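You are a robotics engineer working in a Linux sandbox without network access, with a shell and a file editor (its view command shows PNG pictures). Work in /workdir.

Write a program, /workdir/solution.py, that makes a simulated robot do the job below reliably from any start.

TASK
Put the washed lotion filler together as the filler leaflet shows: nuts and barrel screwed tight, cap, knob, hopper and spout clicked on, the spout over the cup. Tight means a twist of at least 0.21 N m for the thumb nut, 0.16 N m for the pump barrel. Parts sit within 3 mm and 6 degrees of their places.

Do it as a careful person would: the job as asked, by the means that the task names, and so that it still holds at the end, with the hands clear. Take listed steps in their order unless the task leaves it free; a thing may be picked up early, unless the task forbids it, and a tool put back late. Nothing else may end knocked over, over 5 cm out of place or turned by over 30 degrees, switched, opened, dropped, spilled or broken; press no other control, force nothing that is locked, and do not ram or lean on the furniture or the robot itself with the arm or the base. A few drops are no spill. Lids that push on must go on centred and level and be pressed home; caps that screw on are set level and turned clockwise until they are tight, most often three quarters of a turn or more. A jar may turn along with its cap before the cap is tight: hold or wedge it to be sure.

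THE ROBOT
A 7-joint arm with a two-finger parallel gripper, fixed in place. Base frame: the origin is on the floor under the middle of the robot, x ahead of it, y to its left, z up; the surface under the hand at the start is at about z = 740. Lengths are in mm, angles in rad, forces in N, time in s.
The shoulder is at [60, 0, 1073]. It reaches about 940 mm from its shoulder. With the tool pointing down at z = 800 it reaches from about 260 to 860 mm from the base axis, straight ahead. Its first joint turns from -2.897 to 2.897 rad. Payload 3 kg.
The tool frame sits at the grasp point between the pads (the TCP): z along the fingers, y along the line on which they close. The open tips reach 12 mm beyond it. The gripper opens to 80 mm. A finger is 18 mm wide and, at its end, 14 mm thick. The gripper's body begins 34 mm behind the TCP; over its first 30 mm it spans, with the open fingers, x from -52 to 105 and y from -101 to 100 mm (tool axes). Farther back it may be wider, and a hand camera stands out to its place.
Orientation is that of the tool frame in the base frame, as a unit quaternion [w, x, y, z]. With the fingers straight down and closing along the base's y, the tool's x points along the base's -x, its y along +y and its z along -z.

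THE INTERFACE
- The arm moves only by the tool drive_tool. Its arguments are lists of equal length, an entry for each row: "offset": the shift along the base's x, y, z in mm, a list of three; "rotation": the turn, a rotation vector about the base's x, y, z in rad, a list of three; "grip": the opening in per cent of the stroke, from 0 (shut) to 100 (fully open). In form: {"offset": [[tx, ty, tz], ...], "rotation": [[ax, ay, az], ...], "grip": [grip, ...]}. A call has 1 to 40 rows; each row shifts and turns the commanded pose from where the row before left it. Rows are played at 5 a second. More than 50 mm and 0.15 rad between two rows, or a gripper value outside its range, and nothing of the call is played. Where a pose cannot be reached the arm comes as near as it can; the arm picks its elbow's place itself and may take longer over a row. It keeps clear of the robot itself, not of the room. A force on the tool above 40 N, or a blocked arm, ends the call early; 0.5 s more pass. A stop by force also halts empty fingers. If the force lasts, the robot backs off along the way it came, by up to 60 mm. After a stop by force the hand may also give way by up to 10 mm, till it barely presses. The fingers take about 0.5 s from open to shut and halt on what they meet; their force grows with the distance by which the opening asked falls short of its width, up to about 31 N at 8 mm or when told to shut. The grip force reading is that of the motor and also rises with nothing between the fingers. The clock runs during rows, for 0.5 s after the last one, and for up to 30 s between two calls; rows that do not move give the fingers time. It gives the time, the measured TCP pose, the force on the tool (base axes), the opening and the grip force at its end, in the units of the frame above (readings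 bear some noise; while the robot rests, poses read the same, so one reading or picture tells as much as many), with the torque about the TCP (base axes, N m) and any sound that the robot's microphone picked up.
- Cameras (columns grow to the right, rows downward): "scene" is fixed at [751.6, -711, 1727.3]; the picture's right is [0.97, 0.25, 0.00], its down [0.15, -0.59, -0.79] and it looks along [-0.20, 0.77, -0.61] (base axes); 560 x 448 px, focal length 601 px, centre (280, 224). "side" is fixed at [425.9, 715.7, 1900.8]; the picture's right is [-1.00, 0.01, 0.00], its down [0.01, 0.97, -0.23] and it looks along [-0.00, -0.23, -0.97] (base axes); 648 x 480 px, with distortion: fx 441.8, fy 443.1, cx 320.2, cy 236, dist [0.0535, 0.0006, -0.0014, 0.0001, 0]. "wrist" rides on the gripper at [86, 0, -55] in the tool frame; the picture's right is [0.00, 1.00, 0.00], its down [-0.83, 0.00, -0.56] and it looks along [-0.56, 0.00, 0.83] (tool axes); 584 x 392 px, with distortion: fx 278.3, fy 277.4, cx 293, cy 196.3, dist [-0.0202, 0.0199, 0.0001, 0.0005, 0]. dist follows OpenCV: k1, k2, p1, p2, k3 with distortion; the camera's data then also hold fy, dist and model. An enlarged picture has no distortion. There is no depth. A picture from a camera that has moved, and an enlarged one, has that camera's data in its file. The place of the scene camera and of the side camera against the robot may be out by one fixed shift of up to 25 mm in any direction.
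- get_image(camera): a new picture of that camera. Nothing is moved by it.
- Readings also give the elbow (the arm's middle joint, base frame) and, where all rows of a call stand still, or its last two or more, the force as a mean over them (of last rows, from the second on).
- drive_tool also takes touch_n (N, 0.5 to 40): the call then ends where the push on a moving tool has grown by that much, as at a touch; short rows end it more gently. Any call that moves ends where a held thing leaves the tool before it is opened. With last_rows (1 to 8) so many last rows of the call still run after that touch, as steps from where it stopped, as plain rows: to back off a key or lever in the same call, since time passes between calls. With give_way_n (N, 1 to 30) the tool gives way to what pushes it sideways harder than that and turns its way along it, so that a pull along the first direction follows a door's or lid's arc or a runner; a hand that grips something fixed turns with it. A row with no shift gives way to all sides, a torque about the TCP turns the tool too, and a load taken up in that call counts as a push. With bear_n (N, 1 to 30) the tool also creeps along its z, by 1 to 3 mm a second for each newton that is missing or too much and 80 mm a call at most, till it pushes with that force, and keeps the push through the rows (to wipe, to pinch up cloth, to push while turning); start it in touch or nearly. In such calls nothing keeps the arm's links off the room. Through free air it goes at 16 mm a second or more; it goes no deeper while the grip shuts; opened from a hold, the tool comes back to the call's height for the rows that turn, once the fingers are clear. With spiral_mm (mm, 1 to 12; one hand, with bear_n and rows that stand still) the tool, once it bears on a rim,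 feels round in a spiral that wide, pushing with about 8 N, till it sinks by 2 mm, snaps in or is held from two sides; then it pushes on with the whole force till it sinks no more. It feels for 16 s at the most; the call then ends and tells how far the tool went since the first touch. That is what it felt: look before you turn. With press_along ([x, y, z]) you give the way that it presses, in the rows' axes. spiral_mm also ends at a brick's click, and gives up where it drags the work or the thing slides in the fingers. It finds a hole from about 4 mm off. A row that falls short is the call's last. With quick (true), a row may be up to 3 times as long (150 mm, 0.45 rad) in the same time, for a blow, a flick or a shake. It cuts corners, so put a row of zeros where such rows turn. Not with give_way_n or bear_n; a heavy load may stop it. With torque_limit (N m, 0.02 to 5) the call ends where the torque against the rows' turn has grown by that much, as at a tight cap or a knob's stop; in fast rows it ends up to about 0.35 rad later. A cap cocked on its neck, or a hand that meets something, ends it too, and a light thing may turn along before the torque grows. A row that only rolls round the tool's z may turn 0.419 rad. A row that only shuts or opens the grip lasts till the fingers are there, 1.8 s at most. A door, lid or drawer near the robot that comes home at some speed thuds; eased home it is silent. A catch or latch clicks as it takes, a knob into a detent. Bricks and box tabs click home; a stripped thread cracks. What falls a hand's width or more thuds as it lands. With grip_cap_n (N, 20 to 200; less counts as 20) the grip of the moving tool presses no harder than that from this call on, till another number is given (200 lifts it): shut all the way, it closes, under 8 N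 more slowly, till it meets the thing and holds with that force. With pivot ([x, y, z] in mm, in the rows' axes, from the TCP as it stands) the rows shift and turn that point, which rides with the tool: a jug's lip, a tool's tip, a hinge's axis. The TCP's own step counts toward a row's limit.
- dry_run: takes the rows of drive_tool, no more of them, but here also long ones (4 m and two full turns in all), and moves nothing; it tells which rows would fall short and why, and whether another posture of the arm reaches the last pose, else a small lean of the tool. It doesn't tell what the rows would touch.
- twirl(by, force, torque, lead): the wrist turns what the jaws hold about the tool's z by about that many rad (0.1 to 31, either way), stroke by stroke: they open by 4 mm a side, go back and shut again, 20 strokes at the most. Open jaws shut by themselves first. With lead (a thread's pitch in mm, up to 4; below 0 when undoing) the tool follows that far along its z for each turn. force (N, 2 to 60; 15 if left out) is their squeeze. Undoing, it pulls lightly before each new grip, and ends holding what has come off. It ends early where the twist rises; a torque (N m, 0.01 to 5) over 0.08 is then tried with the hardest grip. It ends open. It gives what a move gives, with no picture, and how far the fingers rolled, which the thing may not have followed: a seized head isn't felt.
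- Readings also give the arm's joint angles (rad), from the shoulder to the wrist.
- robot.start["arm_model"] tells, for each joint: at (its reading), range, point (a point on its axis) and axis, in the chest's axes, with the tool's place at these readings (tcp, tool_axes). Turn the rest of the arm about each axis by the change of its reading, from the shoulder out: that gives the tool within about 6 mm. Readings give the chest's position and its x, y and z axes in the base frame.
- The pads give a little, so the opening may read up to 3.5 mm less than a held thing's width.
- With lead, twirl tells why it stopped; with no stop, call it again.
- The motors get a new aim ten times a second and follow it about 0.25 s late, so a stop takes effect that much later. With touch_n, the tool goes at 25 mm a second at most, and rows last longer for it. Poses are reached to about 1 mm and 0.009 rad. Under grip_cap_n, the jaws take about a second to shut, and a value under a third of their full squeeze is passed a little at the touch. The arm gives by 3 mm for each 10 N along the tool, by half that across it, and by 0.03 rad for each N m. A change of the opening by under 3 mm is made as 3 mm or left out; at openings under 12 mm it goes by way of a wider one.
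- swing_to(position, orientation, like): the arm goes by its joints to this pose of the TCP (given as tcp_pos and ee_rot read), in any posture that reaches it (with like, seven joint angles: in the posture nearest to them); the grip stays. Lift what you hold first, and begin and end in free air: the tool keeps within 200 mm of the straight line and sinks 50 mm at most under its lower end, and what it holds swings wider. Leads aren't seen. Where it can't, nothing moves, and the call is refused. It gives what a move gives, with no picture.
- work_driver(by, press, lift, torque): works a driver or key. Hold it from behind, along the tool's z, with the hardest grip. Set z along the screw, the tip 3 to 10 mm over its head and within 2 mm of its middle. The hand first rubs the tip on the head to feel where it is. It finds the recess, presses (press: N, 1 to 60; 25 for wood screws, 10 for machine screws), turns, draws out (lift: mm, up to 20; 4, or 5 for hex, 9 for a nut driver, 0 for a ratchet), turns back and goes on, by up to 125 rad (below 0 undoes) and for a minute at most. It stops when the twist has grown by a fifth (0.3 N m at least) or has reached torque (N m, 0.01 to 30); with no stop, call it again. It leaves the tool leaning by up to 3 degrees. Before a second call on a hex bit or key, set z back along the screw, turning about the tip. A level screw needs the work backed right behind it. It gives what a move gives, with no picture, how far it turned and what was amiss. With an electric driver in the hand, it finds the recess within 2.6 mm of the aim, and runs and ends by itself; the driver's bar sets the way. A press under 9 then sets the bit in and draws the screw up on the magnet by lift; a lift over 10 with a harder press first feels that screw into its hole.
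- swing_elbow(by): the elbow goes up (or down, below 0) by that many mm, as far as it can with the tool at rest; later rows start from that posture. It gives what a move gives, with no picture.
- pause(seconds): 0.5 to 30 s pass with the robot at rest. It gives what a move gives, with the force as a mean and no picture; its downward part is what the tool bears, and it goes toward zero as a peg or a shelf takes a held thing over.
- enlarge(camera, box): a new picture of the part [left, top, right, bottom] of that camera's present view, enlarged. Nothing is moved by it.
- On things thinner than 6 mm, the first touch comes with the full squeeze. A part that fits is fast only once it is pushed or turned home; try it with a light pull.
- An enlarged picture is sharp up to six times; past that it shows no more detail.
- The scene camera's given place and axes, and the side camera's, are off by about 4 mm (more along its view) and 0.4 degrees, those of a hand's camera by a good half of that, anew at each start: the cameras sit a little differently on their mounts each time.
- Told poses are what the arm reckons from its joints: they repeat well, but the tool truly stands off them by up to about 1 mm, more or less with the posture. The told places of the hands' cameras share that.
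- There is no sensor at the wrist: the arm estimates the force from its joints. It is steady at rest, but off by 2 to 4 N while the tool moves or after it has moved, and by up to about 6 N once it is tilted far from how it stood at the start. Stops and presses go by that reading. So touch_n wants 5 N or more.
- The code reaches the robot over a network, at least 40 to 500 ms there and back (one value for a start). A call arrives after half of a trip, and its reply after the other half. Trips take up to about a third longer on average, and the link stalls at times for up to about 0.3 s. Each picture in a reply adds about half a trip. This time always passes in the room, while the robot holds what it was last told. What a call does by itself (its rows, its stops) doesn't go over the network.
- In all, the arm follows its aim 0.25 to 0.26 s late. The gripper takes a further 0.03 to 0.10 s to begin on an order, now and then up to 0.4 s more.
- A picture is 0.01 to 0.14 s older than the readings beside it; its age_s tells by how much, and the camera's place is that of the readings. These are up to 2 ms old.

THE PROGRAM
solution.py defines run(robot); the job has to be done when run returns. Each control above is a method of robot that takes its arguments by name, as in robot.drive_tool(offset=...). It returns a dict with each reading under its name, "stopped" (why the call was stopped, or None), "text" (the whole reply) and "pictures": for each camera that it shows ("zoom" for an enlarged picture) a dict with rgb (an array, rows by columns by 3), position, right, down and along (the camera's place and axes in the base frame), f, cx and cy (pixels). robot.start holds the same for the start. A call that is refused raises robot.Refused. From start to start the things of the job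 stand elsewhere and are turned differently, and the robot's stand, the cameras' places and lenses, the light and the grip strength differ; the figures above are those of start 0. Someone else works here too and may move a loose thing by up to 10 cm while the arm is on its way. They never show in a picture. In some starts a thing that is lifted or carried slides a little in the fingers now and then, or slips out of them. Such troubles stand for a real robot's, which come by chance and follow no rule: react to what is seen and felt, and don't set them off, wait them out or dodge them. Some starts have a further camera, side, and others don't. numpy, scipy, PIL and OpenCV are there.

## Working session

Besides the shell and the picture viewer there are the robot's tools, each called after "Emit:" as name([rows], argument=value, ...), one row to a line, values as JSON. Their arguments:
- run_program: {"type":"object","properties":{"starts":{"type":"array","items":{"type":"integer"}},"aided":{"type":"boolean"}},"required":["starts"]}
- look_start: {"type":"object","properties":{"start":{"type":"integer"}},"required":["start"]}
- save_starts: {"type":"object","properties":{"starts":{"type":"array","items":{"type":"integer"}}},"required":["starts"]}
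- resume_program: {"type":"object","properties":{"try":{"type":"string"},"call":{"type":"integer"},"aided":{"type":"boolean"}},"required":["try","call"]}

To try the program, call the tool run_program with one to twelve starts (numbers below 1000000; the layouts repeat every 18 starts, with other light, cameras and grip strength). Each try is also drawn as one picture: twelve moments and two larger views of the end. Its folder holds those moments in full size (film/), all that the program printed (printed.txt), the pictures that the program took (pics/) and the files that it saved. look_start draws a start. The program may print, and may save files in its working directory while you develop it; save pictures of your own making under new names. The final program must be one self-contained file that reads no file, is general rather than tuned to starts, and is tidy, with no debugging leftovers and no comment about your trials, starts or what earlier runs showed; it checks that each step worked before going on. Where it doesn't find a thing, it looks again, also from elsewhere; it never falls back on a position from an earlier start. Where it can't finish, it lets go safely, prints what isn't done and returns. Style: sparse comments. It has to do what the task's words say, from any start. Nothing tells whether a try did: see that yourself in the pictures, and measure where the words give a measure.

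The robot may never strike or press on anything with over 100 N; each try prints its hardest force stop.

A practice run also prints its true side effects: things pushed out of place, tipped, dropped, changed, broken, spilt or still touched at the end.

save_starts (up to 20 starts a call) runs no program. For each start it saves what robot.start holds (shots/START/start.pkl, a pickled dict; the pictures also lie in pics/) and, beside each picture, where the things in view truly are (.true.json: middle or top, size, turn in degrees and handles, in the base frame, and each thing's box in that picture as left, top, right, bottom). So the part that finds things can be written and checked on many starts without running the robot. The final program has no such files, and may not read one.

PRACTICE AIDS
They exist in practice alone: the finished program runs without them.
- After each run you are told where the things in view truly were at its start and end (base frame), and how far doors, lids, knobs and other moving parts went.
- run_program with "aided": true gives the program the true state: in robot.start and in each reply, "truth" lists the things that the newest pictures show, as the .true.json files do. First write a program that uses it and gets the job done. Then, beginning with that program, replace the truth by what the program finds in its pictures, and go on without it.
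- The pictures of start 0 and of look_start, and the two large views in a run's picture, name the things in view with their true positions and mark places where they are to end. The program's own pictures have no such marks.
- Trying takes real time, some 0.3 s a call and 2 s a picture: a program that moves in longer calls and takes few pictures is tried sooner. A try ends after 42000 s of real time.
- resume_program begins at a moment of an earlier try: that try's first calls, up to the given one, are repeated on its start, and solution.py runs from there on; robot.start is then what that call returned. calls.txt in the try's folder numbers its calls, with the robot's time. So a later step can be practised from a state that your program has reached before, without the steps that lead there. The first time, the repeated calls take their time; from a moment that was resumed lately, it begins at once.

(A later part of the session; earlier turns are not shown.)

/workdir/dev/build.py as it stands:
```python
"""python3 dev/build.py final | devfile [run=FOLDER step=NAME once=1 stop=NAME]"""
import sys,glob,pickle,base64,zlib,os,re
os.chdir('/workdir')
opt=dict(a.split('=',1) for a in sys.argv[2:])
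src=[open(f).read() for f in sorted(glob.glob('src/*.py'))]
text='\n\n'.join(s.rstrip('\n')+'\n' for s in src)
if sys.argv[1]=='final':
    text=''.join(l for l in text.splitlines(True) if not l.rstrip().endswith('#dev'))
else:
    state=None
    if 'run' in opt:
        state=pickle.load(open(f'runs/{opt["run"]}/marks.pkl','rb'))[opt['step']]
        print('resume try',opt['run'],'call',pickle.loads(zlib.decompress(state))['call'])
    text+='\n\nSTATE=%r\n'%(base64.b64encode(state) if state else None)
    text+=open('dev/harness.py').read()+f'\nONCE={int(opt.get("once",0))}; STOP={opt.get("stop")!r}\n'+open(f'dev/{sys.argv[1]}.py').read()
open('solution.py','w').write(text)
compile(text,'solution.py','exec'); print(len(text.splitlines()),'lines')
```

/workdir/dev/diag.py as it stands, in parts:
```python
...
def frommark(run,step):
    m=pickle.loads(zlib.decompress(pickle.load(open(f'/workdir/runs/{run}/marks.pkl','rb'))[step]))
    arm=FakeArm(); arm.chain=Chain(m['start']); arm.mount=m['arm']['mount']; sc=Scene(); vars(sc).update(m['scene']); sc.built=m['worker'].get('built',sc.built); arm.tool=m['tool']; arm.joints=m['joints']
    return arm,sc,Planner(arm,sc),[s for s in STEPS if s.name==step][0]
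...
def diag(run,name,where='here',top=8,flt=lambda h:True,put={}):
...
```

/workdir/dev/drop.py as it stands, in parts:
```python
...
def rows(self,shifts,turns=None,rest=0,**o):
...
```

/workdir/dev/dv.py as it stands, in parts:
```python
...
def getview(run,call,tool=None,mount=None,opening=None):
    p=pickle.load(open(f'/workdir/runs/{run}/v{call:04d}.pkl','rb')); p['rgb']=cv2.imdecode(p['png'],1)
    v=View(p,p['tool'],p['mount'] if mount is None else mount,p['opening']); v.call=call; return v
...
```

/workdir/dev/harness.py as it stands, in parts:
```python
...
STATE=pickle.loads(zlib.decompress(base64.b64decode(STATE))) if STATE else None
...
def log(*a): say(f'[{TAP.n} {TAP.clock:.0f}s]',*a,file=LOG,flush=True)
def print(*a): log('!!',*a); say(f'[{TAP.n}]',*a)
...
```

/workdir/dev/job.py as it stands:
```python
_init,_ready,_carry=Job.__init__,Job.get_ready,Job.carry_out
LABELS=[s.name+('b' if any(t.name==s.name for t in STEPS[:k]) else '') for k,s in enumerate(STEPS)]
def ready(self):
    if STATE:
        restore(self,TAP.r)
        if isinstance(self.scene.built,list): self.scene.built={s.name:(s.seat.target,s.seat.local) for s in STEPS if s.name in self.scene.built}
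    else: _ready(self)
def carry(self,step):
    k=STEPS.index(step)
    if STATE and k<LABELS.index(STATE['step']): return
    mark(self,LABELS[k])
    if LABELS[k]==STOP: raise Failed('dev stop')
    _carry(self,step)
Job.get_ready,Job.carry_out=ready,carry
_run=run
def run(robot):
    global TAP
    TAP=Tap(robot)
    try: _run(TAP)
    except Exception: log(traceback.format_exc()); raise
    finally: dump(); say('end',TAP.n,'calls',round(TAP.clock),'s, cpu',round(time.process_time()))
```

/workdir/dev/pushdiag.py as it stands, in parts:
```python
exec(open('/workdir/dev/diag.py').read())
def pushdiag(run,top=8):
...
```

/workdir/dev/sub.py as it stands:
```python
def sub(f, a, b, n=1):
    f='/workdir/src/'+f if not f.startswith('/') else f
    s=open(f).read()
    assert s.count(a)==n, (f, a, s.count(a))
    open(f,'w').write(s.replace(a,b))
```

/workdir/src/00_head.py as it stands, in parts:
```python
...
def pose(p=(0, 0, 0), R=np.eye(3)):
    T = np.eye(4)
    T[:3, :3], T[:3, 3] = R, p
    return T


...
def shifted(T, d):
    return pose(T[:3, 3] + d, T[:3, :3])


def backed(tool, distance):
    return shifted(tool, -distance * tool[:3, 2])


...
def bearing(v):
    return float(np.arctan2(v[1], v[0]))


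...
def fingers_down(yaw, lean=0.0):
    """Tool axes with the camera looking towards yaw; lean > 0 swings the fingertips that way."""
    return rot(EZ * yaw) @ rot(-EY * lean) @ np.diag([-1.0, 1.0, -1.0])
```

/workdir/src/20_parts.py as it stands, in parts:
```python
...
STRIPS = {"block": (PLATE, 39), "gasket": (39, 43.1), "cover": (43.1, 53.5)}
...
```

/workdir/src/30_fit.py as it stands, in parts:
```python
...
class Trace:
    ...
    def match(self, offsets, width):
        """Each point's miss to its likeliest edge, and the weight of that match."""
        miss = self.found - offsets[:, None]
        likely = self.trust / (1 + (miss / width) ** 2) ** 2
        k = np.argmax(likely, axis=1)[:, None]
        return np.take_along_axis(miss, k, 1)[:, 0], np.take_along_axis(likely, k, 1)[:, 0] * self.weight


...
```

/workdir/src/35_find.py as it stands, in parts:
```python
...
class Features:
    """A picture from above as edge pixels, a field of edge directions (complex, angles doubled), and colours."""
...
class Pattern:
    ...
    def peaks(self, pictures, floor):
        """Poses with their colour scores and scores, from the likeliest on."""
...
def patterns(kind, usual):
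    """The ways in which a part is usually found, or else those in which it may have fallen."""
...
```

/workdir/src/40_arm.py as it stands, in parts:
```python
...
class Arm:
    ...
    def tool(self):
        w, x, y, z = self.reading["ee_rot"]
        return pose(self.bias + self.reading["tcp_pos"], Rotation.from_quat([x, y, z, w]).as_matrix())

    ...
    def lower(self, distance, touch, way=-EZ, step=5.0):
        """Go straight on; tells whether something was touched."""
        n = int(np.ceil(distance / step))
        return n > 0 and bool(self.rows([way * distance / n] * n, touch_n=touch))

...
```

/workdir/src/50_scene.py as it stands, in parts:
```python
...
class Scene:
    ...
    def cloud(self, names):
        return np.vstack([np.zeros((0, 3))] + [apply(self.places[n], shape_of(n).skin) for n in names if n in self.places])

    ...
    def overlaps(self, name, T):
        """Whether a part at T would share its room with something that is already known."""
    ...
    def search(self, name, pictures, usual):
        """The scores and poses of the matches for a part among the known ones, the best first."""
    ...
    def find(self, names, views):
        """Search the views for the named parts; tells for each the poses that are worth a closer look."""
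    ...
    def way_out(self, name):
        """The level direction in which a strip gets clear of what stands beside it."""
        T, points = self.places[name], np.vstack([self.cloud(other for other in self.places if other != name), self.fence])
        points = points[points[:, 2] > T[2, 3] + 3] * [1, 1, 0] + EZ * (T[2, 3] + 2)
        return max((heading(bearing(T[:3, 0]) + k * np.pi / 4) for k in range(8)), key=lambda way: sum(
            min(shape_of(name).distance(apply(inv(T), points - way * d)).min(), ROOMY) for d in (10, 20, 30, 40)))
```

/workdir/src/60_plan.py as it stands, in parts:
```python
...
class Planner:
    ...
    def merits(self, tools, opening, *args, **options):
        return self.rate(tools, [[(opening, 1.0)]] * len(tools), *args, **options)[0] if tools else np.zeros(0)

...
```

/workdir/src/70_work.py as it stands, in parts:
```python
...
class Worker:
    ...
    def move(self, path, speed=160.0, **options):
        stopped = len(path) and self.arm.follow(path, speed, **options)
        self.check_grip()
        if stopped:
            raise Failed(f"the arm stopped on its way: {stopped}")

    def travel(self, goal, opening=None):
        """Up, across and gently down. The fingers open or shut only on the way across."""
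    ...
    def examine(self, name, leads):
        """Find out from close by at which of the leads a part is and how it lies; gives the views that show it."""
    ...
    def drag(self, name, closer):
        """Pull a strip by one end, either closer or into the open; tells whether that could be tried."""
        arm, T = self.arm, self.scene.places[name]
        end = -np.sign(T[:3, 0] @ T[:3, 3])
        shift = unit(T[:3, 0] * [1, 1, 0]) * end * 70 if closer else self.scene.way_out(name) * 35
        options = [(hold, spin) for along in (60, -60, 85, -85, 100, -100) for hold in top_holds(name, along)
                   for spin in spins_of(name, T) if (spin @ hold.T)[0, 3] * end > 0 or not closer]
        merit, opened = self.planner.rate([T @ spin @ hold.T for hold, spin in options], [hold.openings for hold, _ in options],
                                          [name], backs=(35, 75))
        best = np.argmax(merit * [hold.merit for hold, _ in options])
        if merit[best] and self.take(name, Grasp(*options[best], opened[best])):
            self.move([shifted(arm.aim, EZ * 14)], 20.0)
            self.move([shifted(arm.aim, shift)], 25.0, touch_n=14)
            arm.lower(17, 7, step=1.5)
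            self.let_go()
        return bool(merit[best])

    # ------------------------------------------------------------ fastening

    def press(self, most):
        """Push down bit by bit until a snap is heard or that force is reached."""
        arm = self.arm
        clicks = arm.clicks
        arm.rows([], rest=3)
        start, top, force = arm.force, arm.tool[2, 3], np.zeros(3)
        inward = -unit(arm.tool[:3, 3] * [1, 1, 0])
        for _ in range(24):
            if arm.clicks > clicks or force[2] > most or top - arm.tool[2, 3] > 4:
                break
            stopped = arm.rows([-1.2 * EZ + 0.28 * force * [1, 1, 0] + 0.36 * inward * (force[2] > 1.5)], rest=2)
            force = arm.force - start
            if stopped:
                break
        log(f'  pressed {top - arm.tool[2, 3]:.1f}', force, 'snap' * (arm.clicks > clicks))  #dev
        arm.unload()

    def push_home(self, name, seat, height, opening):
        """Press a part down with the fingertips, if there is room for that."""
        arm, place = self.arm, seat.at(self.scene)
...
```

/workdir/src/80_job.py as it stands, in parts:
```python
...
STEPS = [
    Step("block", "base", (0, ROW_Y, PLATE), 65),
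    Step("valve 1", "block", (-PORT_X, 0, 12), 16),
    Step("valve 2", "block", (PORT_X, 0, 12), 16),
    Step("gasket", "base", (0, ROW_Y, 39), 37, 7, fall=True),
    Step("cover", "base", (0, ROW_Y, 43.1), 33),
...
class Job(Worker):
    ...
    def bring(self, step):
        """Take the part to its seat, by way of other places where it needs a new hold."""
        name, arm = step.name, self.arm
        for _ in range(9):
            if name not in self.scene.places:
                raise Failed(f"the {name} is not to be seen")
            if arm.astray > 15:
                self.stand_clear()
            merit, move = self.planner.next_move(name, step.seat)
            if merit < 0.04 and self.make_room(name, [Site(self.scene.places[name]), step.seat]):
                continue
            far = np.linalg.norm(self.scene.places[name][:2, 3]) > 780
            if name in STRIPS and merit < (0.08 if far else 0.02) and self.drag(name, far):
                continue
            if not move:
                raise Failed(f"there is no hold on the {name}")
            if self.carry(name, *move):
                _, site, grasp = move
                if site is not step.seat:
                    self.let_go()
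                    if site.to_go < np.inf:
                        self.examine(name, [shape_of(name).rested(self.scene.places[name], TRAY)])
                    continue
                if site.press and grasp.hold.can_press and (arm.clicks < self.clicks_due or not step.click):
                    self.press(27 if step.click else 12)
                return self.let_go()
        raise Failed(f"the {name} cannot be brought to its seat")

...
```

```bash
cd /workdir; for r in 131:180:247 132:133:171 126:135:207 128:137:176; do IFS=: read s a b <<< $r; echo == $s; awk -F'[][ ]+' "\$2>=$a && \$2<=$b" runs/053_start$s/log.txt | grep -v 'travel\|trim\| tray \[' | cut -c1-210; done
```

```text
== 131
[181 351s]    > drive_tool {} | ft_force: [0.2, -0.2, -0.9] mean force: [0.43, -0.28, -0.53] opening: 56.6 heard: thud
[182 352s] !! DROP gasket at [542. 400. 895.] opening 0.0
[182 352s] !! gasket: the gasket slipped out of the fingers
[210 391s]   base 0.86 -> 0.87 [-0.16 -0.05 -0.32] 0.02
[210 391s] survey: stray ['gasket'] missing [] gasket [511.38 469.8  752.78] z[  0.   0. 100.] yaw-85.4
[216 412s]    identify 0.00:0.76 0.00:0.76 0.89:0.63 0.00:0.76 0.00:0.76 0.00:0.30 0.00:0.30
[216 412s]   examine gasket [511.38 469.8  752.78] 3 views: [514.08 470.25 752.79] z[  0.   0. 100.] yaw-85.3 score 0.76 seen 0.99
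[216 412s]    truth gasket [514.0, 470.0, 755.0] [753.0, 757.0] yaw -85.0 tilt 0 
[218 422s] plan gasket merit 0.84 seat (array([0., 0., 9.]), 0.0, [12.0, 12.0], [0.84])
[221 428s]   sight gasket [512.85 470.56 752.4 ] z[  0.   0. 100.] yaw-85.4 moved [-1.23  0.31 -0.39] score 1.00 seen 0.79
[223 432s]   sight gasket [512.92 470.48 752.53] z[  0.   0. 100.] yaw-85.4 moved [ 0.07 -0.09  0.13] score 0.99 seen 0.79
[226 437s]   gripped gasket 49.8 32.7 off [-0.71  0.13 -0.4 ] [ 0.87 -0.16 -0.33]
[228 440s]   in hand gasket [ 0.16 -0.04 -0.23] [-0.01 -0.16  0.07] score 0.98 seen 0.56
[236 455s]   target base [ 46. -55.  20.] [-84. -71.  50.] moved [ 1.09  0.84 -0.1 ] yaw -94.98 score 0.80 seen 0.40
[238 458s]   in hand gasket [-0.02  0.01  0.01] [ 0.    0.02 -0.  ] score 0.97 seen 0.56
[240 462s]   sink gap -0.63 off [-0.26 -0.43] [-0.6  0.6 -0.6]
[244 467s]   confirm gasket [-0.02 -0.78 -0.35] [0.1  0.03 0.03] score 0.97 seen 0.61
[244 467s]    truth gasket [606.0, 159.0, 781.0] [779.0, 783.0] yaw -95.0 tilt 0 
[244 467s] == mark cover cpu 62
[244 467s] !! Stopped: dev stop. Not done: cover, nut 1, nut 2, barrel, piston, cap, collar, knob, cup, spout, hopper, lid.
== 132
[134 236s]    > drive_tool {} | ft_force: [1.2, -3.6, 2.3] mean force: [1.51, -3.93, 2.13] opening: 56.6 heard: thud, thud, thud
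[135 238s] !! DROP gasket at [425. 190. 873.] opening 0.0
[135 238s] !! gasket: the gasket slipped out of the fingers
[162 273s]   base 0.84 -> 0.86 [-0.09  0.4  -0.05] -0.06
[162 273s]   doubtful gasket
[162 273s] survey: stray ['gasket'] missing ['gasket']
[168 292s]    identify 0.01:0.72 0.02:0.72 0.06:0.93 0.02:0.76 0.02:0.76 0.13:0.28 0.13:0.28
[168 292s]   examine gasket [487.09 236.15 778.45] 3 views: [485.83 236.44 774.8 ] z[-1.61 -0.05 99.99] yaw36.2 score 0.76 seen 0.49
[168 292s]    truth gasket [30.0, 428.0, 2.0] [0.0, 4.0] yaw -45.0 tilt 180 
[168 292s]   confirm gasket [-0.41  0.15 -3.34] [-0.03 -0.37 -0.03] score 0.75 seen 0.55
[168 292s]    truth gasket [30.0, 428.0, 2.0] [0.0, 4.0] yaw -45.0 tilt 180 
[168 292s]   base 0.79 -> 0.80 [0.1  0.09 0.3 ] 0.12
[168 292s]   confirm gasket [-0.41  0.15 -3.34] [-0.03 -0.37 -0.03] score 0.75 seen 0.55
[168 292s]    truth gasket [30.0, 428.0, 2.0] [0.0, 4.0] yaw -45.0 tilt 180 
[168 292s] == mark cover cpu 44
[168 292s] !! Stopped: dev stop. Not done: cover, nut 1, nut 2, barrel, piston, cap, collar, knob, cup, spout, hopper, lid.
== 126
[137 232s] !! DROP gasket at [287. 560. 895.] opening 0.0
[137 232s] !! gasket: the gasket slipped out of the fingers
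[165 266s]   base 0.80 -> 0.82 [-0.3   0.16 -0.21] 0.38
[165 266s]   doubtful gasket 0.25 [153.7  687.6  744.99] z[  0.   0. 100.] yaw135.6 |
[165 266s] survey: stray ['gasket'] missing ['gasket']
[171 289s]    identify 0.00:0.21 0.00:0.23 1.03:0.61 0.00:0.19 0.00:0.19 0.00:0.23 0.00:0.23
[171 289s]   examine gasket [287.06 559.62 740.  ] 3 views: [200.03 522.74 845.98] z[-60.06  61.22  51.43] yaw125.2 score 0.49 seen 0.53
[171 289s]    truth gasket [223.0, 585.0, 768.0] [749.0, 786.0] yaw -43.0 tilt 38 
[171 289s] !! gasket: the gasket is not to be seen
[198 328s]   base 0.81 -> 0.83 [-0.31  0.01 -0.14] 0.36
[198 328s]   doubtful gasket
[198 328s] survey: stray ['gasket'] missing ['gasket']
[204 351s]    identify 0.00:0.24 0.00:0.23 0.66:0.90 0.00:0.27 0.00:0.27 0.00:0.21 0.00:0.21
[204 351s]   examine gasket [287.06 559.62 740.  ] 3 views: [224.44 586.24 766.23] z[-42.71 -44.07  78.95] yaw136.9 score 0.90 seen 0.94
[204 351s]    truth gasket [223.0, 585.0, 768.0] [749.0, 786.0] yaw -43.0 tilt 38 
[206 361s] plan gasket merit 0.00 seat None
[206 361s] !! gasket: there is no hold on the gasket
== 128
[138 241s]    > drive_tool {} | ft_force: [0.4, 0.4, 1.9] mean force: [0.35, -0.3, 2.35] opening: 56.8 heard: thud
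[139 242s] !! DROP gasket at [462. 425. 871.] opening 0.0
[139 242s] !! gasket: the gasket slipped out of the fingers
[167 278s]   base 0.85 -> 0.86 [ 0.42 -0.19  0.12] 0.10
[167 278s] survey: stray ['gasket'] missing [] gasket [405.72 472.29 740.08] z[  0.   0. 100.] yaw-48.0
[173 297s]    identify 0.00:0.87 0.00:0.87 0.00:0.87 0.00:0.35 0.00:0.35 0.00:0.33 0.00:0.33
[173 297s]   examine gasket [405.72 472.29 740.08] 3 views: [405.62 474.18 739.91] z[ -0.   0. 100.] yaw-47.9 score 0.87 seen 0.95
[173 297s]    truth gasket [406.0, 474.0, 742.0] [740.0, 744.0] yaw -48.0 tilt 0 
[175 308s] plan gasket merit 0.00 seat None
[175 308s] !! gasket: there is no hold on the gasket
```

View /workdir/runs/053_start132/film.png

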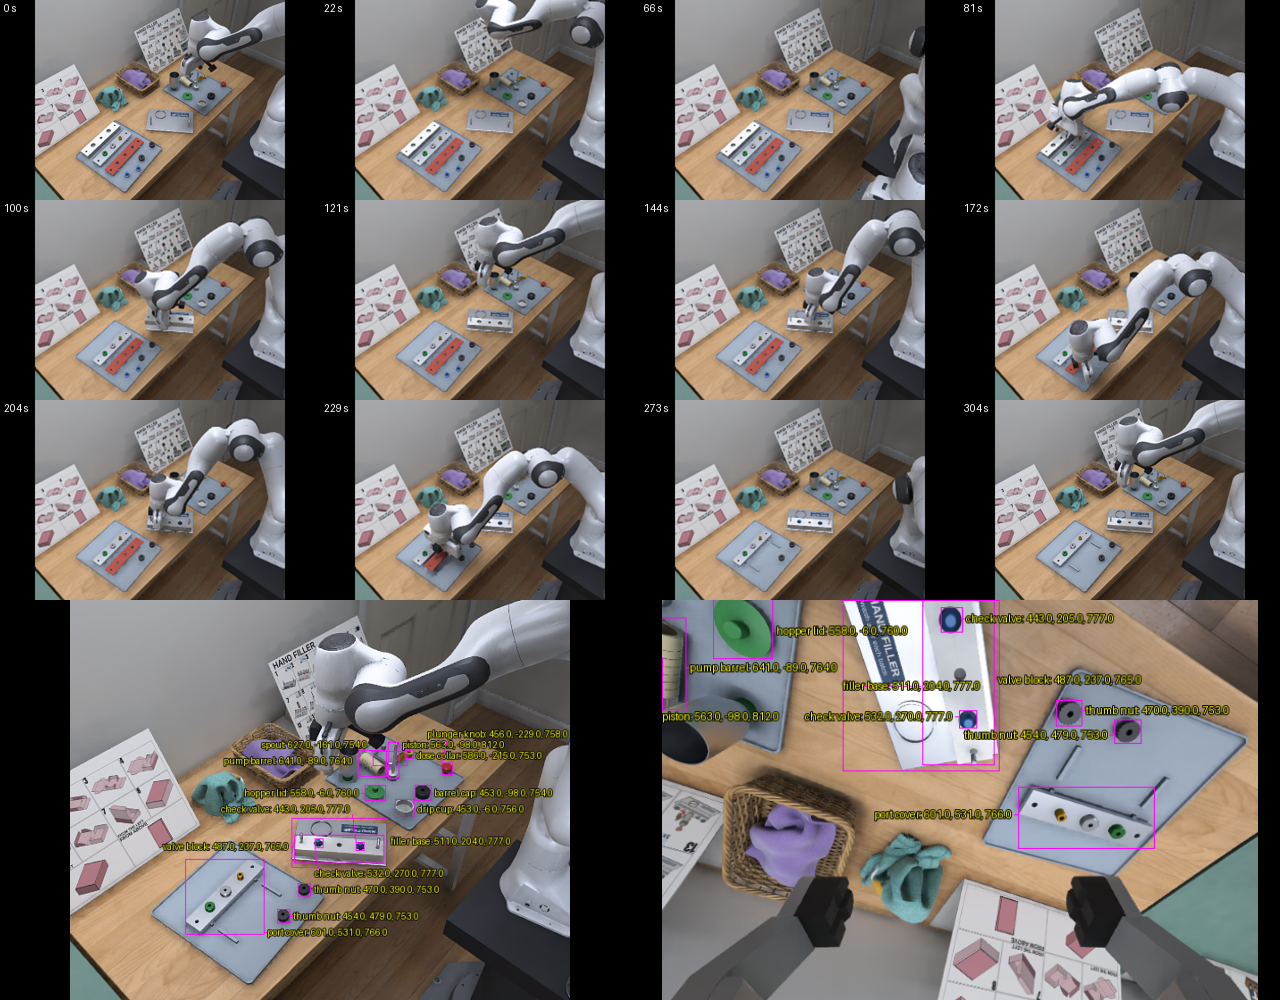

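```bash
cd /workdir; python3 - <<'E'
import glob,re,collections
n=0; starts=collections.defaultdict(list); takes=0
for f in sorted(glob.glob('runs/0[3-5]*/log.txt')):
    L=open(f).read().split('\n'); t=sum('gripped' in l for l in L); takes+=t
    for i,l in enumerate(L):
        if 'held thing left the tool' in l and '>' in l:
            g=[k for k in range(i) if 'gripped' in L[k]]
            if not g: continue
            g=g[-1]; tt=lambda s:int(re.match(r'\[\d+ (\d+)s',s).group(1))
            if any('DROP' in x for x in L[g:i+2]): continue
            starts[f.split('/')[1]+f'({t})'].append(f"{L[g].split('gripped')[1].split()[0]}+{tt(l)-tt(L[g])}s r{re.search(r'row (\d+)',l).group(1) if 'row' in l else '?'}")
for k,v in starts.items(): print(k,v)
print(takes,sum(map(len,starts.values())))
E
```

```text
031_start43(13) ['cup+13s r4']
036_start50(10) ['piston+5s r5']
038_start112(7) ['cover+4s r2']
038_start124(13) ['block+4s r3']
040_start112(18) ['gasket+2s r7']
041_start109(29) ['nut+5s r6']
041_start120(24) ['block+5s r6', 'block+4s r3']
049_start128(28) ['spout+2s r7', 'spout+2s r7']
049_start130(5) ['gasket+10s r7']
049_start141(25) ['block+3s r7']
049_start143(2) ['block+84s r4']
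049_start145(22) ['hopper+2s r7']
052_start131(8) ['cover+1s r6', 'cover+2s r6']
1420 16
```

```bash
cd /workdir; export OMP_NUM_THREADS=1; python3 - <<'E'
exec(open('/workdir/dev/sub.py').read())
sub('70_work.py','''        return bool(merit[best])

''','''        return bool(merit[best])

    def slide(self, name):
        """Draw a strip into the open with the shut fingertips on its back; tells whether that could be tried."""
        arm, T, skin = self.arm, self.scene.places[name], self.scene.cloud([name])
        shift, tools = self.scene.way_out(name) * 30, []
        for along in (0, 30, -30, 60, -60):
            spot = (skin.mean(axis=0) + along * T[:3, 0])[:2]
            top = skin[np.linalg.norm(skin[:, :2] - spot, axis=1) < 18, 2].max()
            tools += [pose([*spot, top + 12], fingers_down(bearing(T[:3, 0]) + k * np.pi / 4)) for k in range(8)]
        merit = np.repeat([1, 0.7, 0.7, 0.4, 0.4], 8)
        for share in (0, 1):
            merit *= self.planner.merits([shifted(tool, shift * share) for tool in tools], 0, [name], backs=(25, 50))
        if merit.any():
            self.travel(backed(tools[int(np.argmax(merit))], 40), 0)
            arm.lower(55, 6, step=2.0)
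            arm.rows([shift / 10] * 10, bear_n=6)
            arm.aim = arm.tool
            self.move([backed(arm.tool, 50)], 60.0)
            self.examine(name, [shifted(T, shift)])
        return merit.any()

''')
sub('80_job.py','''            if name in STRIPS and merit < (0.08 if far else 0.02) and self.drag(name, far):
                continue
''','''            if name in STRIPS and merit < (0.08 if far else 0.02) and (self.drag(name, far) or not move and self.slide(name)):
                continue
''')
E
python3 - <<'E'
import re
p='/workdir/dev/job.py'; s=open(p).read()
s=s.replace("    else: _ready(self)","        if LATE:\n            n=STEPS[LABELS.index(STATE['step'])].name; self.arm.aim=self.arm.tool; self.arm.asked=self.arm.opening; T=self.scene.places.pop(n); self.scene.last[n]=pose(self.arm.tool[:3,3],T[:3,:3])\n    else: _ready(self)")
open(p,'w').write(s)
p='/workdir/dev/build.py'; s=open(p).read()
s=s.replace('''STOP={opt.get("stop")!r}''','''STOP={opt.get("stop")!r}; LATE={int(opt.get("late",0))}''')
open(p,'w').write(s)
E
cat dev/dv.py | head -60; python3 dev/build.py job run=053_start128 step=gasket late=1 stop=cover
```

```text
import sys,glob,pickle,json,os
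sys.path.insert(0,'/workdir')
from mont import mont
for f in sorted(glob.glob('/workdir/src/*.py')): exec(compile(open(f).read(),f,'exec'))
np.set_printoptions(precision=2,suppress=True,linewidth=200)
def campose(p): return pose(p['position'],Rotation.from_matrix(np.array([p['right'],p['down'],p['along']]).T).as_matrix())
def load(run):
    d=pickle.load(open(f'/workdir/runs/{run}/data.pkl','rb')); s=d['start']
    told=inv(pose(s['tcp_pos'],Rotation.from_matrix(np.array(s['arm_model']['tool_axes']).T).as_matrix()))@campose(s['pictures']['wrist'])
    mount=told.copy(); V=[]
    for l in d['log']:
        v=View(l['pic'],campose(l['pic'])@inv(told),mount,l['opening']); v.tag=l['tag']; v.q=l['q']; V.append(v)
    return d,V,mount
def tpose(t):
    T=pose(t['centre'],rot(EZ*np.radians(t['yaw']))); T[2,3]=t['foot_top_z'][0]; return T
def draw(view,items,k=1.0,others=(),crop=True,fingers=True):
    im=cv2.resize(view.rgb,None,fx=k,fy=k,interpolation=cv2.INTER_CUBIC); P=[]
    for shape,T in items:
        t=Trace(view,shape,T,others,fingers)
        for p in (t.pixels+0.5)*k-0.5: cv2.circle(im,(int(p[0]*16),int(p[1]*16)),14,(255,0,255),-1,cv2.LINE_AA,4); P.append(p)
    if crop and P:
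        P=np.array(P); lo=np.maximum(P.min(0)-25,0).astype(int); hi=(P.max(0)+25).astype(int); im=im[lo[1]:hi[1],lo[0]:hi[0]]
    return np.ascontiguousarray(im)
def getview(run,call,tool=None,mount=None,opening=None):
    p=pickle.load(open(f'/workdir/runs/{run}/v{call:04d}.pkl','rb')); p['rgb']=cv2.imdecode(p['png'],1)
    v=View(p,p['tool'],p['mount'] if mount is None else mount,p['opening']); v.call=call; return v
def log(*a): pass
def record(*a): pass
def show(T): return f'{T[:3,3]} z{T[:3,2]*100} yaw{np.degrees(bearing(T[:3,0])):.1f}'
def fits(run): return pickle.load(open(f'/workdir/runs/{run}/fits.pkl','rb'))
def sheet(run,calls,out='/tmp/f.png',cols=3,k=1.0):
    F=fits(run); ims=[];lab=[]
    for c in calls:
        its=[f for f in F if any(v[0]==c for v in f[3])]
        if not its: print('no fit at',c); continue
        v=getview(run,*[v for v in its[-1][3] if v[0]==c][0]); last={f[1]:f[2] for f in its}
        ims.append(draw(v,[(shape_of(n),T) for n,T in last.items()],k,crop=False)); lab.append(f'{c} '+' '.join(last))
    mont(ims,out,cols,1.0,lab)
def load2(run):
    d=pickle.load(open(f'/workdir/runs/{run}/data.pkl','rb')); mount=d['told'].copy()
    return d,{k:[getview(run,c,mount=mount) for c in v] for k,v in d['tags'].items()},mount
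RUNS=sorted(os.path.basename(os.path.dirname(f)) for f in glob.glob('/workdir/runs/02[2-4]_*/data.pkl'))
NAMES={'filler base':'base','valve block':'block','check valve':'valve','port cover':'cover','thumb nut':'nut','pump barrel':'barrel','barrel cap':'cap','dose collar':'collar','plunger knob':'knob','drip cup':'cup','hopper lid':'lid'}
VERBOSE=False
def drawq(view,shape,T,k=1.0,others=()):
    im=cv2.resize(view.rgb,None,fx=k,fy=k,interpolation=cv2.INTER_CUBIC); t=Trace(view,shape,T,others)
    width=max(0.45*t.scale,1.1); t.search(2*width); q=(np.exp(-0.5*(t.found/width)**2)*np.minimum(t.trust/0.55,1)).max(1)
    P=(t.pixels+0.5)*k-0.5
    for p,a in zip(P,q): cv2.circle(im,(int(p[0]*16),int(p[1]*16)),22,(255,0,0) if a<.35 else (255,255,0) if a<.7 else (0,255,0),-1,cv2.LINE_AA,4)
    lo=np.maximum(P.min(0)-25,0).astype(int); hi=(P.max(0)+25).astype(int)
    return np.ascontiguousarray(im[lo[1]:hi[1],lo[0]:hi[0]])
resume try 053_start128 call 124
2291 lines
```

Emit:
resume_program(try="053_start128", call=139, aided=true)

```text
start 128: the program ran to its end; ended at 468 s after 120 calls; force stops 0; side effects: none; picture: runs/054_start128/film.png
truly, at the start (base frame, mm): filler base middle [336.0, 392.0, 777.0], turned -47.0 degrees; valve block middle [257.0, 763.0, 759.0], turned -45.0 degrees; check valve middle [-6.0, 670.0, 759.0], turned -50.0 degrees; check valve middle [90.0, 626.0, 759.0], turned 47.0 degrees; gasket middle [146.0, 653.0, 755.0], turned -45.0 degrees; port cover middle [202.0, 708.0, 766.0], turned -45.0 degrees; piston middle [609.0, 258.0, 812.0], turned -45.0 degrees; dose collar middle [631.0, 185.0, 753.0], turned 137.0 degrees; drip cup middle [452.0, 252.0, 756.0], turned -71.0 degrees; hopper lid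 middle [540.0, 320.0, 760.0], turned -45.0 degrees; thumb nut middle [129.0, 554.0, 753.0], turned -164.0 degrees; thumb nut middle [207.0, 492.0, 751.0], turned 56.0 degrees; pump barrel middle [672.0, 334.0, 764.0], turned 67.0 degrees; barrel cap middle [543.0, 148.0, 754.0], turned 76.0 degrees; plunger knob middle [620.0, 127.0, 758.0], turned -168.0 degrees; spout middle [708.0, 283.0, 754.0], turned -179.0 degrees
truly, at the end (base frame, mm): filler base middle [336.0, 392.0, 777.0], turned -47.0 degrees; valve block middle [365.0, 420.0, 765.0], turned -47.0 degrees; check valve middle [403.0, 380.0, 777.0], turned -109.0 degrees; check valve middle [327.0, 460.0, 777.0], turned 31.0 degrees; gasket middle [365.0, 419.0, 781.0], turned -47.0 degrees; port cover middle [202.0, 708.0, 766.0], turned -45.0 degrees; piston middle [609.0, 258.0, 812.0], turned -45.0 degrees; dose collar middle [631.0, 185.0, 753.0], turned 137.0 degrees; drip cup middle [452.0, 252.0, 756.0], turned -71.0 degrees; hopper lid middle [540.0, 320.0, 760.0], turned -45.0 degrees; thumb nut middle [129.0, 554.0, 753.0], turned -164.0 degrees; thumb nut middle [207.0, 492.0, 751.0], turned 57.0 degrees; pump barrel middle [672.0, 334.0, 764.0], turned 67.0 degrees; barrel cap middle [543.0, 148.0, 754.0], turned 76.0 degrees; plunger knob middle [620.0, 127.0, 758.0], turned -168.0 degrees; spout middle [708.0, 283.0, 754.0], turned -179.0 degrees
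[124] gasket: the gasket is not to be seen
[184] gasket: the gasket slipped out of the fingers
[241] Stopped: dev stop. Not done: cover, nut 1, nut 2, barrel, piston, cap, collar, knob, cup, spout, hopper, lid.
end 244 calls 468 s, cpu 36
```

```bash
cd /workdir; grep -v 'travel.*1100\. *\]\|trim\| tray \[' runs/054_start128/log.txt | cut -c1-260 | sed -n 8,50p; python3 dev/build.py job run=053_start126 step=gasket late=1 stop=cover
```

```text
[157 298s] travel [405.64 472.52 920.13] tops [921. 920.] miss [1.35 0.32] astray 33
[158 298s]    identify 0.00:0.88 0.00:0.88 0.00:0.88 0.00:0.34 0.00:0.34 0.00:0.33 0.00:0.33
[158 298s]   examine gasket [405.64 472.52 740.13] 3 views: [405.61 474.3  739.87] z[  0.   0. 100.] yaw-47.9 score 0.88 seen 0.95
[158 298s]    truth gasket [406.0, 474.0, 742.0] [740.0, 744.0] yaw -48.0 tilt 0 
[159 307s] travel [ 366.07  423.78 1080.  ] tops [ 929. 1080.] miss [2.   0.28] astray 8
[160 309s] plan gasket merit 0.00 seat None
[162 318s] travel [405.61 474.3  795.97] tops [1052.  905.] miss [0.95 0.56] astray 2
[163 322s]    > drive_tool {'touch_n': 6} | ft_force: [-0.5, -1.4, 1.8] opening: 0.0 stopped in row 21: the force on the tool changed by as much as was asked; the commanded pose now lies on the row's line, as far along as the tool got
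[164 325s]    > drive_tool {'bear_n': 6} | ft_force: [-2.8, -4.0, 7.2] opening: 0.0
[166 329s] travel [427.88 494.4  919.87] tops [842. 920.] miss [2.7  0.29] astray 2
[168 331s] travel [427.88 494.4  919.87] tops [918. 920.] miss [2.78 0.48] astray 5
[171 336s] travel [427.88 494.4  919.87] tops [917. 920.] miss [0.66 0.39] astray 25
[172 336s]    identify 0.00:0.20 0.00:0.84 0.00:0.84 0.00:0.29 0.00:0.29 0.00:0.21 0.00:0.21
[172 336s]   examine gasket [427.88 494.4  739.87] 3 views: [421.83 489.19 739.84] z[ -0.  -0. 100.] yaw-48.2 score 0.84 seen 0.95
[172 336s]    truth gasket [422.0, 489.0, 742.0] [740.0, 744.0] yaw -48.0 tilt 0 
[173 344s] travel [ 367.05  422.94 1080.  ] tops [ 929. 1080.] miss [0.55 0.45] astray 5
[174 345s] plan gasket merit 0.06 seat (array([ 0. ,  0. , 12.3]), 0.0, [12.0, 12.0], [0.06])
[176 353s] travel [421.83 489.19 827.14] tops [1069.  905.] miss [0.67 0.59] astray 10
[177 353s]   sight gasket [421.7  487.9  739.45] z[ -0.  -0. 100.] yaw-48.2 moved [-0.13 -1.29 -0.39] score 0.98 seen 0.79
[179 356s]   sight gasket [421.76 487.94 739.41] z[ -0.  -0. 100.] yaw-48.2 moved [ 0.06  0.04 -0.04] score 0.98 seen 0.78
[183 363s]   gripped gasket 49.3 26.1 off [ 0.45 -0.22  0.55] [ 0.28 -0.2   3.11]
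[184 364s]    > drive_tool {} | ft_force: [1.1, 1.1, -0.7] opening: 0.0 stopped in row 5: the held thing left the tool; the commanded pose is now the measured one
[184 364s] !! gasket: the gasket slipped out of the fingers
[187 370s] travel [ 366.02  423.82 1080.  ] tops [ 916. 1080.] miss [0.68 0.48] astray 2
[211 399s]   base 0.84 -> 0.87 [ 0.6  -0.13  0.17] 0.17
[211 399s] survey: stray ['gasket'] missing [] gasket [421.54 486.54 740.1 ] z[  0.   0. 100.] yaw-48.1
[212 413s] travel [421.54 486.54 920.1 ] tops [1097.  920.] miss [1.37 0.45] astray 3
[214 415s] travel [421.54 486.54 920.1 ] tops [919. 920.] miss [1.01 0.34] astray 9
[216 419s] travel [421.54 486.54 920.1 ] tops [919. 920.] miss [1.67 0.72] astray 31
[217 419s]    identify 0.00:0.87 0.00:0.87 0.00:0.87 0.00:0.31 0.00:0.31 0.00:0.30 0.00:0.30
[217 419s]   examine gasket [421.54 486.54 740.1 ] 3 views: [421.87 488.42 739.94] z[  0.   0. 100.] yaw-48.1 score 0.87 seen 0.94
[217 419s]    truth gasket [422.0, 488.0, 742.0] [740.0, 744.0] yaw -48.0 tilt 0 
[218 428s] travel [ 366.79  423.16 1080.  ] tops [ 927. 1080.] miss [1.72 0.22] astray 7
[219 429s] plan gasket merit 0.06 seat (array([ 0. ,  0. , 12.3]), 0.0, [12.0, 12.0], [0.06])
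[221 436s] travel [421.87 488.42 827.24] tops [1068.  905.] miss [1.56 0.36] astray 25
[222 436s]   sight gasket [421.63 487.42 739.59] z[  0.   0. 100.] yaw-48.0 moved [-0.24 -1.01 -0.35] score 0.99 seen 0.79
[224 440s]   sight gasket [421.67 487.47 739.57] z[  0.   0. 100.] yaw-48.0 moved [ 0.05  0.06 -0.02] score 0.99 seen 0.78
[227 444s]   gripped gasket 49.6 26.0 off [-0.29  0.09  0.58] [0.4  1.81 5.59]
[229 446s]   in hand gasket [ 0.08 -0.03 -0.08] [-0.04  0.13  0.17] score 0.99 seen 0.56
[230 449s] travel [436.61 416.51 848.76] tops [797. 849.] miss [0.81 0.51] astray 20
[232 452s] travel [361.41 308.67 878.76] tops [851. 879.] miss [1.55 0.31] astray 1
[233 452s]   target base [72. -2. 20.] [  -3. -110.   50.] moved [ 0.09 -0.13  0.04] yaw -46.77 score 0.86 seen 0.42
[234 454s] travel [364.73 418.49 848.8 ] tops [874. 849.] miss [0.77 0.31] astray 20
resume try 053_start126 call 123
2291 lines
```

Emit:
resume_program(try="053_start126", call=137, aided=true)

```text
start 126: the program ran to its end; ended at 2543 s after 969 calls; force stops 0; side effects: none; picture: runs/055_start126/film.png
truly, at the start (base frame, mm): filler base middle [361.0, 452.0, 777.0], turned -46.0 degrees; valve block middle [213.0, 739.0, 759.0], turned -45.0 degrees; check valve middle [-35.0, 633.0, 759.0], turned 179.0 degrees; check valve middle [46.0, 601.0, 759.0], turned 134.0 degrees; gasket middle [103.0, 629.0, 755.0], turned -45.0 degrees; port cover middle [158.0, 684.0, 766.0], turned -45.0 degrees; piston middle [576.0, 221.0, 812.0], turned -45.0 degrees; dose collar middle [602.0, 112.0, 753.0], turned -135.0 degrees; drip cup middle [415.0, 220.0, 756.0], turned -117.0 degrees; hopper lid middle [501.0, 309.0, 760.0], turned -5.0 degrees; thumb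 nut middle [74.0, 553.0, 753.0], turned -45.0 degrees; thumb nut middle [213.0, 385.0, 748.0], turned -146.0 degrees; pump barrel middle [647.0, 292.0, 792.0], turned -45.0 degrees; barrel cap middle [498.0, 143.0, 754.0], turned -45.0 degrees; plunger knob middle [534.0, 97.0, 758.0], turned 118.0 degrees; spout middle [657.0, 210.0, 754.0], turned 82.0 degrees
truly, at the end (base frame, mm): filler base middle [361.0, 452.0, 777.0], turned -46.0 degrees; valve block middle [390.0, 480.0, 765.0], turned -46.0 degrees; check valve middle [429.0, 441.0, 777.0], turned 168.0 degrees; check valve middle [351.0, 520.0, 777.0], turned 113.0 degrees; gasket middle [222.0, 585.0, 767.0], turned -41.0 degrees; port cover middle [158.0, 685.0, 766.0], turned -45.0 degrees; piston middle [576.0, 221.0, 812.0], turned -45.0 degrees; dose collar middle [602.0, 112.0, 753.0], turned -135.0 degrees; drip cup middle [415.0, 220.0, 756.0], turned -117.0 degrees; hopper lid middle [501.0, 309.0, 760.0], turned -5.0 degrees; thumb nut middle [74.0, 553.0, 753.0], turned -45.0 degrees; thumb nut middle [213.0, 385.0, 748.0], turned -146.0 degrees; pump barrel middle [647.0, 292.0, 792.0], turned -45.0 degrees; barrel cap middle [498.0, 143.0, 754.0], turned -45.0 degrees; plunger knob middle [534.0, 97.0, 758.0], turned 118.0 degrees; spout middle [657.0, 210.0, 754.0], turned 82.0 degrees
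[123] gasket: the gasket is not to be seen
[157] gasket: the gasket is not to be seen
[190] gasket: the gasket is not to be seen
[223] gasket: the gasket is not to be seen
[373] gasket: the gasket cannot be brought to its seat
[523] gasket: the gasket cannot be brought to its seat
[673] gasket: the gasket cannot be brought to its seat
[820] gasket: the gasket cannot be brought to its seat
[957] gasket: the gasket cannot be brought to its seat
[1089] gasket: the gasket cannot be brought to its seat
[1089] Stopped: gave up on the gasket. Not done: gasket, cover, nut 1, nut 2, barrel, piston, cap, collar, knob, cup, spout, hopper, lid.
end 1092 calls 2543 s, cpu 439
```

```bash
cd /workdir; awk -F'[][ ]+' '$2>=150 && $2<=300' runs/055_start126/log.txt | grep -v 'travel\|trim\| tray \[' | cut -c1-230
```

```text
[151 266s]   base 0.76 -> 0.78 [-0.45 -0.16 -0.17] 0.32
[151 266s]   doubtful gasket
[151 266s] survey: stray ['gasket'] missing ['gasket']
[157 291s]    identify 0.00:0.28 0.00:0.27 0.00:0.21 0.00:0.23 0.00:0.23 0.00:0.25 0.00:0.25
[157 291s]   examine gasket [286.8  559.28 740.  ] 3 views: [285.45 559.91 752.73] z[  0.   0. 100.] yaw-43.8 score 0.28 seen 0.45
[157 291s]    truth gasket [223.0, 585.0, 768.0] [749.0, 786.0] yaw -43.0 tilt 38 
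[157 291s] !! gasket: the gasket is not to be seen
[184 331s]   base 0.81 -> 0.83 [-0.09  0.12 -0.16] 0.35
[184 331s]   doubtful gasket
[184 331s] survey: stray ['gasket'] missing ['gasket']
[190 357s]    identify 0.00:0.27 0.00:0.27 0.89:0.38 0.00:0.24 0.00:0.24 0.00:0.28 0.00:0.28
[190 357s]   examine gasket [286.8  559.28 740.  ] 3 views: [295.07 556.11 752.93] z[ -0.  -0. 100.] yaw125.0 score 0.28 seen 0.55
[190 357s]    truth gasket [223.0, 585.0, 768.0] [749.0, 786.0] yaw -43.0 tilt 38 
[190 357s] !! gasket: the gasket is not to be seen
[217 396s]   base 0.80 -> 0.81 [-0.23  0.17 -0.13] 0.39
[217 396s]   doubtful gasket
[217 396s] survey: stray ['gasket'] missing ['gasket']
[223 423s]    identify 0.00:0.29 0.00:0.30 1.05:0.36 0.00:0.24 0.00:0.24 0.00:0.27 0.00:0.27
[223 423s]   examine gasket [286.8  559.28 740.  ] 3 views: [290.33 562.27 740.2 ] z[  0.  -0. 100.] yaw-39.8 score 0.27 seen 0.30
[223 423s]    truth gasket [223.0, 585.0, 768.0] [749.0, 786.0] yaw -43.0 tilt 38 
[223 423s] !! gasket: the gasket is not to be seen
[250 463s]   base 0.76 -> 0.77 [ 0.09  0.21 -0.15] 0.35
[250 463s]   doubtful gasket 0.42 [226.83 586.08 744.99] z[  0.   0. 100.] yaw-43.0 | 0.26 [155.1  686.88 745.  ] z[  0.   0. 100.] yaw134.8 |
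[250 463s] survey: stray ['gasket'] missing ['gasket']
[256 488s]    identify 0.00:0.47 0.66:0.88 0.66:0.88 0.00:0.18 0.00:0.18 0.00:0.28 0.00:0.28
[256 488s]   examine gasket [226.83 586.08 744.99] 3 views: [224.39 586.36 766.23] z[-42.68 -43.94  79.05] yaw-43.1 score 0.88 seen 0.98
[256 488s]    truth gasket [223.0, 585.0, 768.0] [749.0, 786.0] yaw -43.0 tilt 38 
[258 500s] plan gasket merit 0.00 seat None
[261 512s]    > drive_tool {'touch_n': 6} | ft_force: [0.2, -1.1, 2.0] opening: 0.0 stopped in row 22: the force on the tool changed by as much as was asked; the commanded pose now lies on the row's line, as far along as the tool 
[262 514s]    > drive_tool {'bear_n': 6} | ft_force: [0.5, -0.8, 0.6] opening: 0.0
[269 524s]    identify 0.00:0.22 0.00:0.22 0.66:0.91 0.00:0.25 0.00:0.25 0.00:0.22 0.00:0.22
[269 524s]   examine gasket [203.9  564.45 766.23] 3 views: [224.22 586.14 766.14] z[-42.44 -43.84  79.23] yaw-42.9 score 0.91 seen 0.94
[269 524s]    truth gasket [223.0, 585.0, 768.0] [749.0, 786.0] yaw -43.0 tilt 38 
[271 534s] plan gasket merit 0.00 seat None
[274 547s]    > drive_tool {'touch_n': 6} | ft_force: [-0.5, -1.0, 2.3] opening: 0.0 stopped in row 23: the force on the tool changed by as much as was asked; the commanded pose now lies on the row's line, as far along as the tool
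[275 549s]    > drive_tool {'bear_n': 6} | ft_force: [0.2, -0.4, 0.2] opening: 0.0
[282 559s]    identify 0.00:0.23 0.00:0.22 0.66:0.91 0.00:0.24 0.00:0.24 0.00:0.21 0.00:0.21
[282 559s]   examine gasket [203.78 564.18 766.14] 3 views: [224.1  586.31 766.39] z[-42.69 -43.91  79.05] yaw-42.8 score 0.91 seen 0.94
[282 559s]    truth gasket [223.0, 585.0, 768.0] [748.0, 787.0] yaw -43.0 tilt 38 
[284 569s] plan gasket merit 0.00 seat None
[287 582s]    > drive_tool {'touch_n': 6} | ft_force: [-0.9, -1.7, 1.1] opening: 0.0 stopped in row 21: the force on the tool changed by as much as was asked; the commanded pose now lies on the row's line, as far along as the tool
[288 584s]    > drive_tool {'bear_n': 6} | ft_force: [1.2, -0.4, -0.1] opening: 0.0
[295 594s]    identify 0.00:0.23 0.00:0.23 0.66:0.91 0.00:0.25 0.00:0.25 0.00:0.21 0.00:0.21
[295 594s]   examine gasket [203.7  564.31 766.39] 3 views: [224.11 586.44 766.09] z[-42.66 -43.98  79.03] yaw-42.7 score 0.91 seen 0.94
[295 594s]    truth gasket [223.0, 585.0, 767.0] [748.0, 787.0] yaw -43.0 tilt 38 
[297 604s] plan gasket merit 0.00 seat None
[300 616s]    > drive_tool {'touch_n': 6} | ft_force: [-0.7, -1.1, 3.3] opening: 0.0 stopped in row 22: the force on the tool changed by as much as was asked; the commanded pose now lies on the row's line, as far along as the tool
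```

View /workdir/runs/055_start126/film.png

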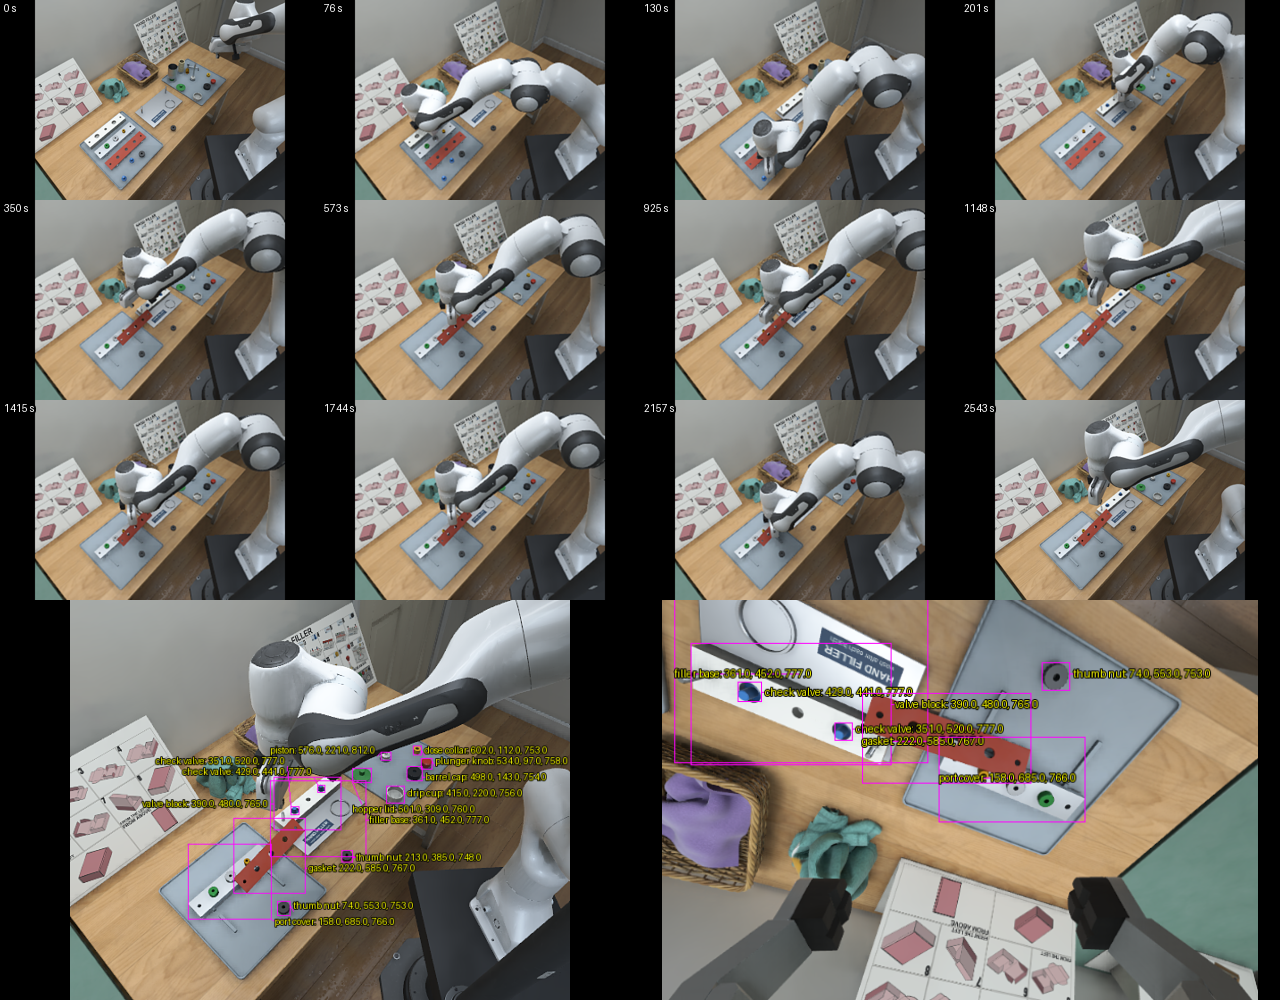

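```bash
cd /workdir; export OMP_NUM_THREADS=1; cat > /tmp/t.py <<'E'
exec(open('/workdir/dev/diag.py').read())
import time
run='055_start126'
calls=sorted(int(f[-8:-4]) for f in glob.glob(f'/workdir/runs/{run}/v*.pkl'))
VERBOSE=True; log=print
for end in (151,184,217):
    arm,sc,pl=frommark('053_start126','gasket')[:3]
    views=[getview(run,c) for c in calls if c<=end][-12:]
    sc.last['gasket']=sc.places.pop('gasket')
    pics=[Features(v) for v in views]
    for p in patterns('gasket',True)+patterns('gasket',False):
      for level in (749,779):
        print(end,level,[(T[:3,3].round().tolist(),round(t,2),round(s,2),sc.overlaps('gasket',T)) for T,t,s in itertools.islice(p.peaks(pics,level),4)])
    t=time.time(); sc.find(['gasket'],views); print(time.time()-t)
E
python3 /tmp/t.py 2>&1 | cut -c1-250
```

```text
151 749 [([225.0, 583.0, 749.0], np.float64(0.88), np.float64(0.33), False), ([154.0, 689.0, 749.0], np.float64(0.53), np.float64(0.28), False)]
151 779 []
     try gasket [223.2  585.61 753.  ] z[  0.   0. 100.] yaw-45.4 0.48 0.88 0.56
     try gasket [153.36 687.06 744.99] z[  0.   0. 100.] yaw136.0 0.65 0.53 0.14
     try gasket [223.2  585.61 753.  ] z[  0.   0. 100.] yaw-45.4 0.48 0.88 0.56
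     try gasket [153.36 687.06 744.99] z[  0.   0. 100.] yaw136.0 0.65 0.53 0.14
  doubtful gasket 0.28 [153.36 687.06 744.99] z[  0.   0. 100.] yaw136.0 |
4.226854562759399
184 749 [([221.0, 583.0, 749.0], np.float64(0.88), np.float64(0.31), False)]
184 779 []
     try gasket [223.43 585.04 753.  ] z[  0.   0. 100.] yaw-45.5 0.49 0.88 0.58
     try gasket [223.43 585.04 753.  ] z[  0.   0. 100.] yaw-45.5 0.49 0.88 0.58
  doubtful gasket
3.454418420791626
217 749 [([224.0, 582.0, 749.0], np.float64(0.88), np.float64(0.26), False), ([159.0, 687.0, 749.0], np.float64(0.65), np.float64(0.26), False)]
217 779 []
     try gasket [222.45 585.61 753.02] z[  0.   0. 100.] yaw-42.9 0.44 0.88 0.63
     try gasket [157.23 685.36 753.  ] z[  0.   0. 100.] yaw-45.0 0.97 0.65 0.04
     try gasket [222.45 585.61 753.02] z[  0.   0. 100.] yaw-42.9 0.44 0.88 0.63
     try gasket [157.23 685.36 753.  ] z[  0.   0. 100.] yaw-45.0 0.97 0.65 0.04
  doubtful gasket
4.166992425918579
```

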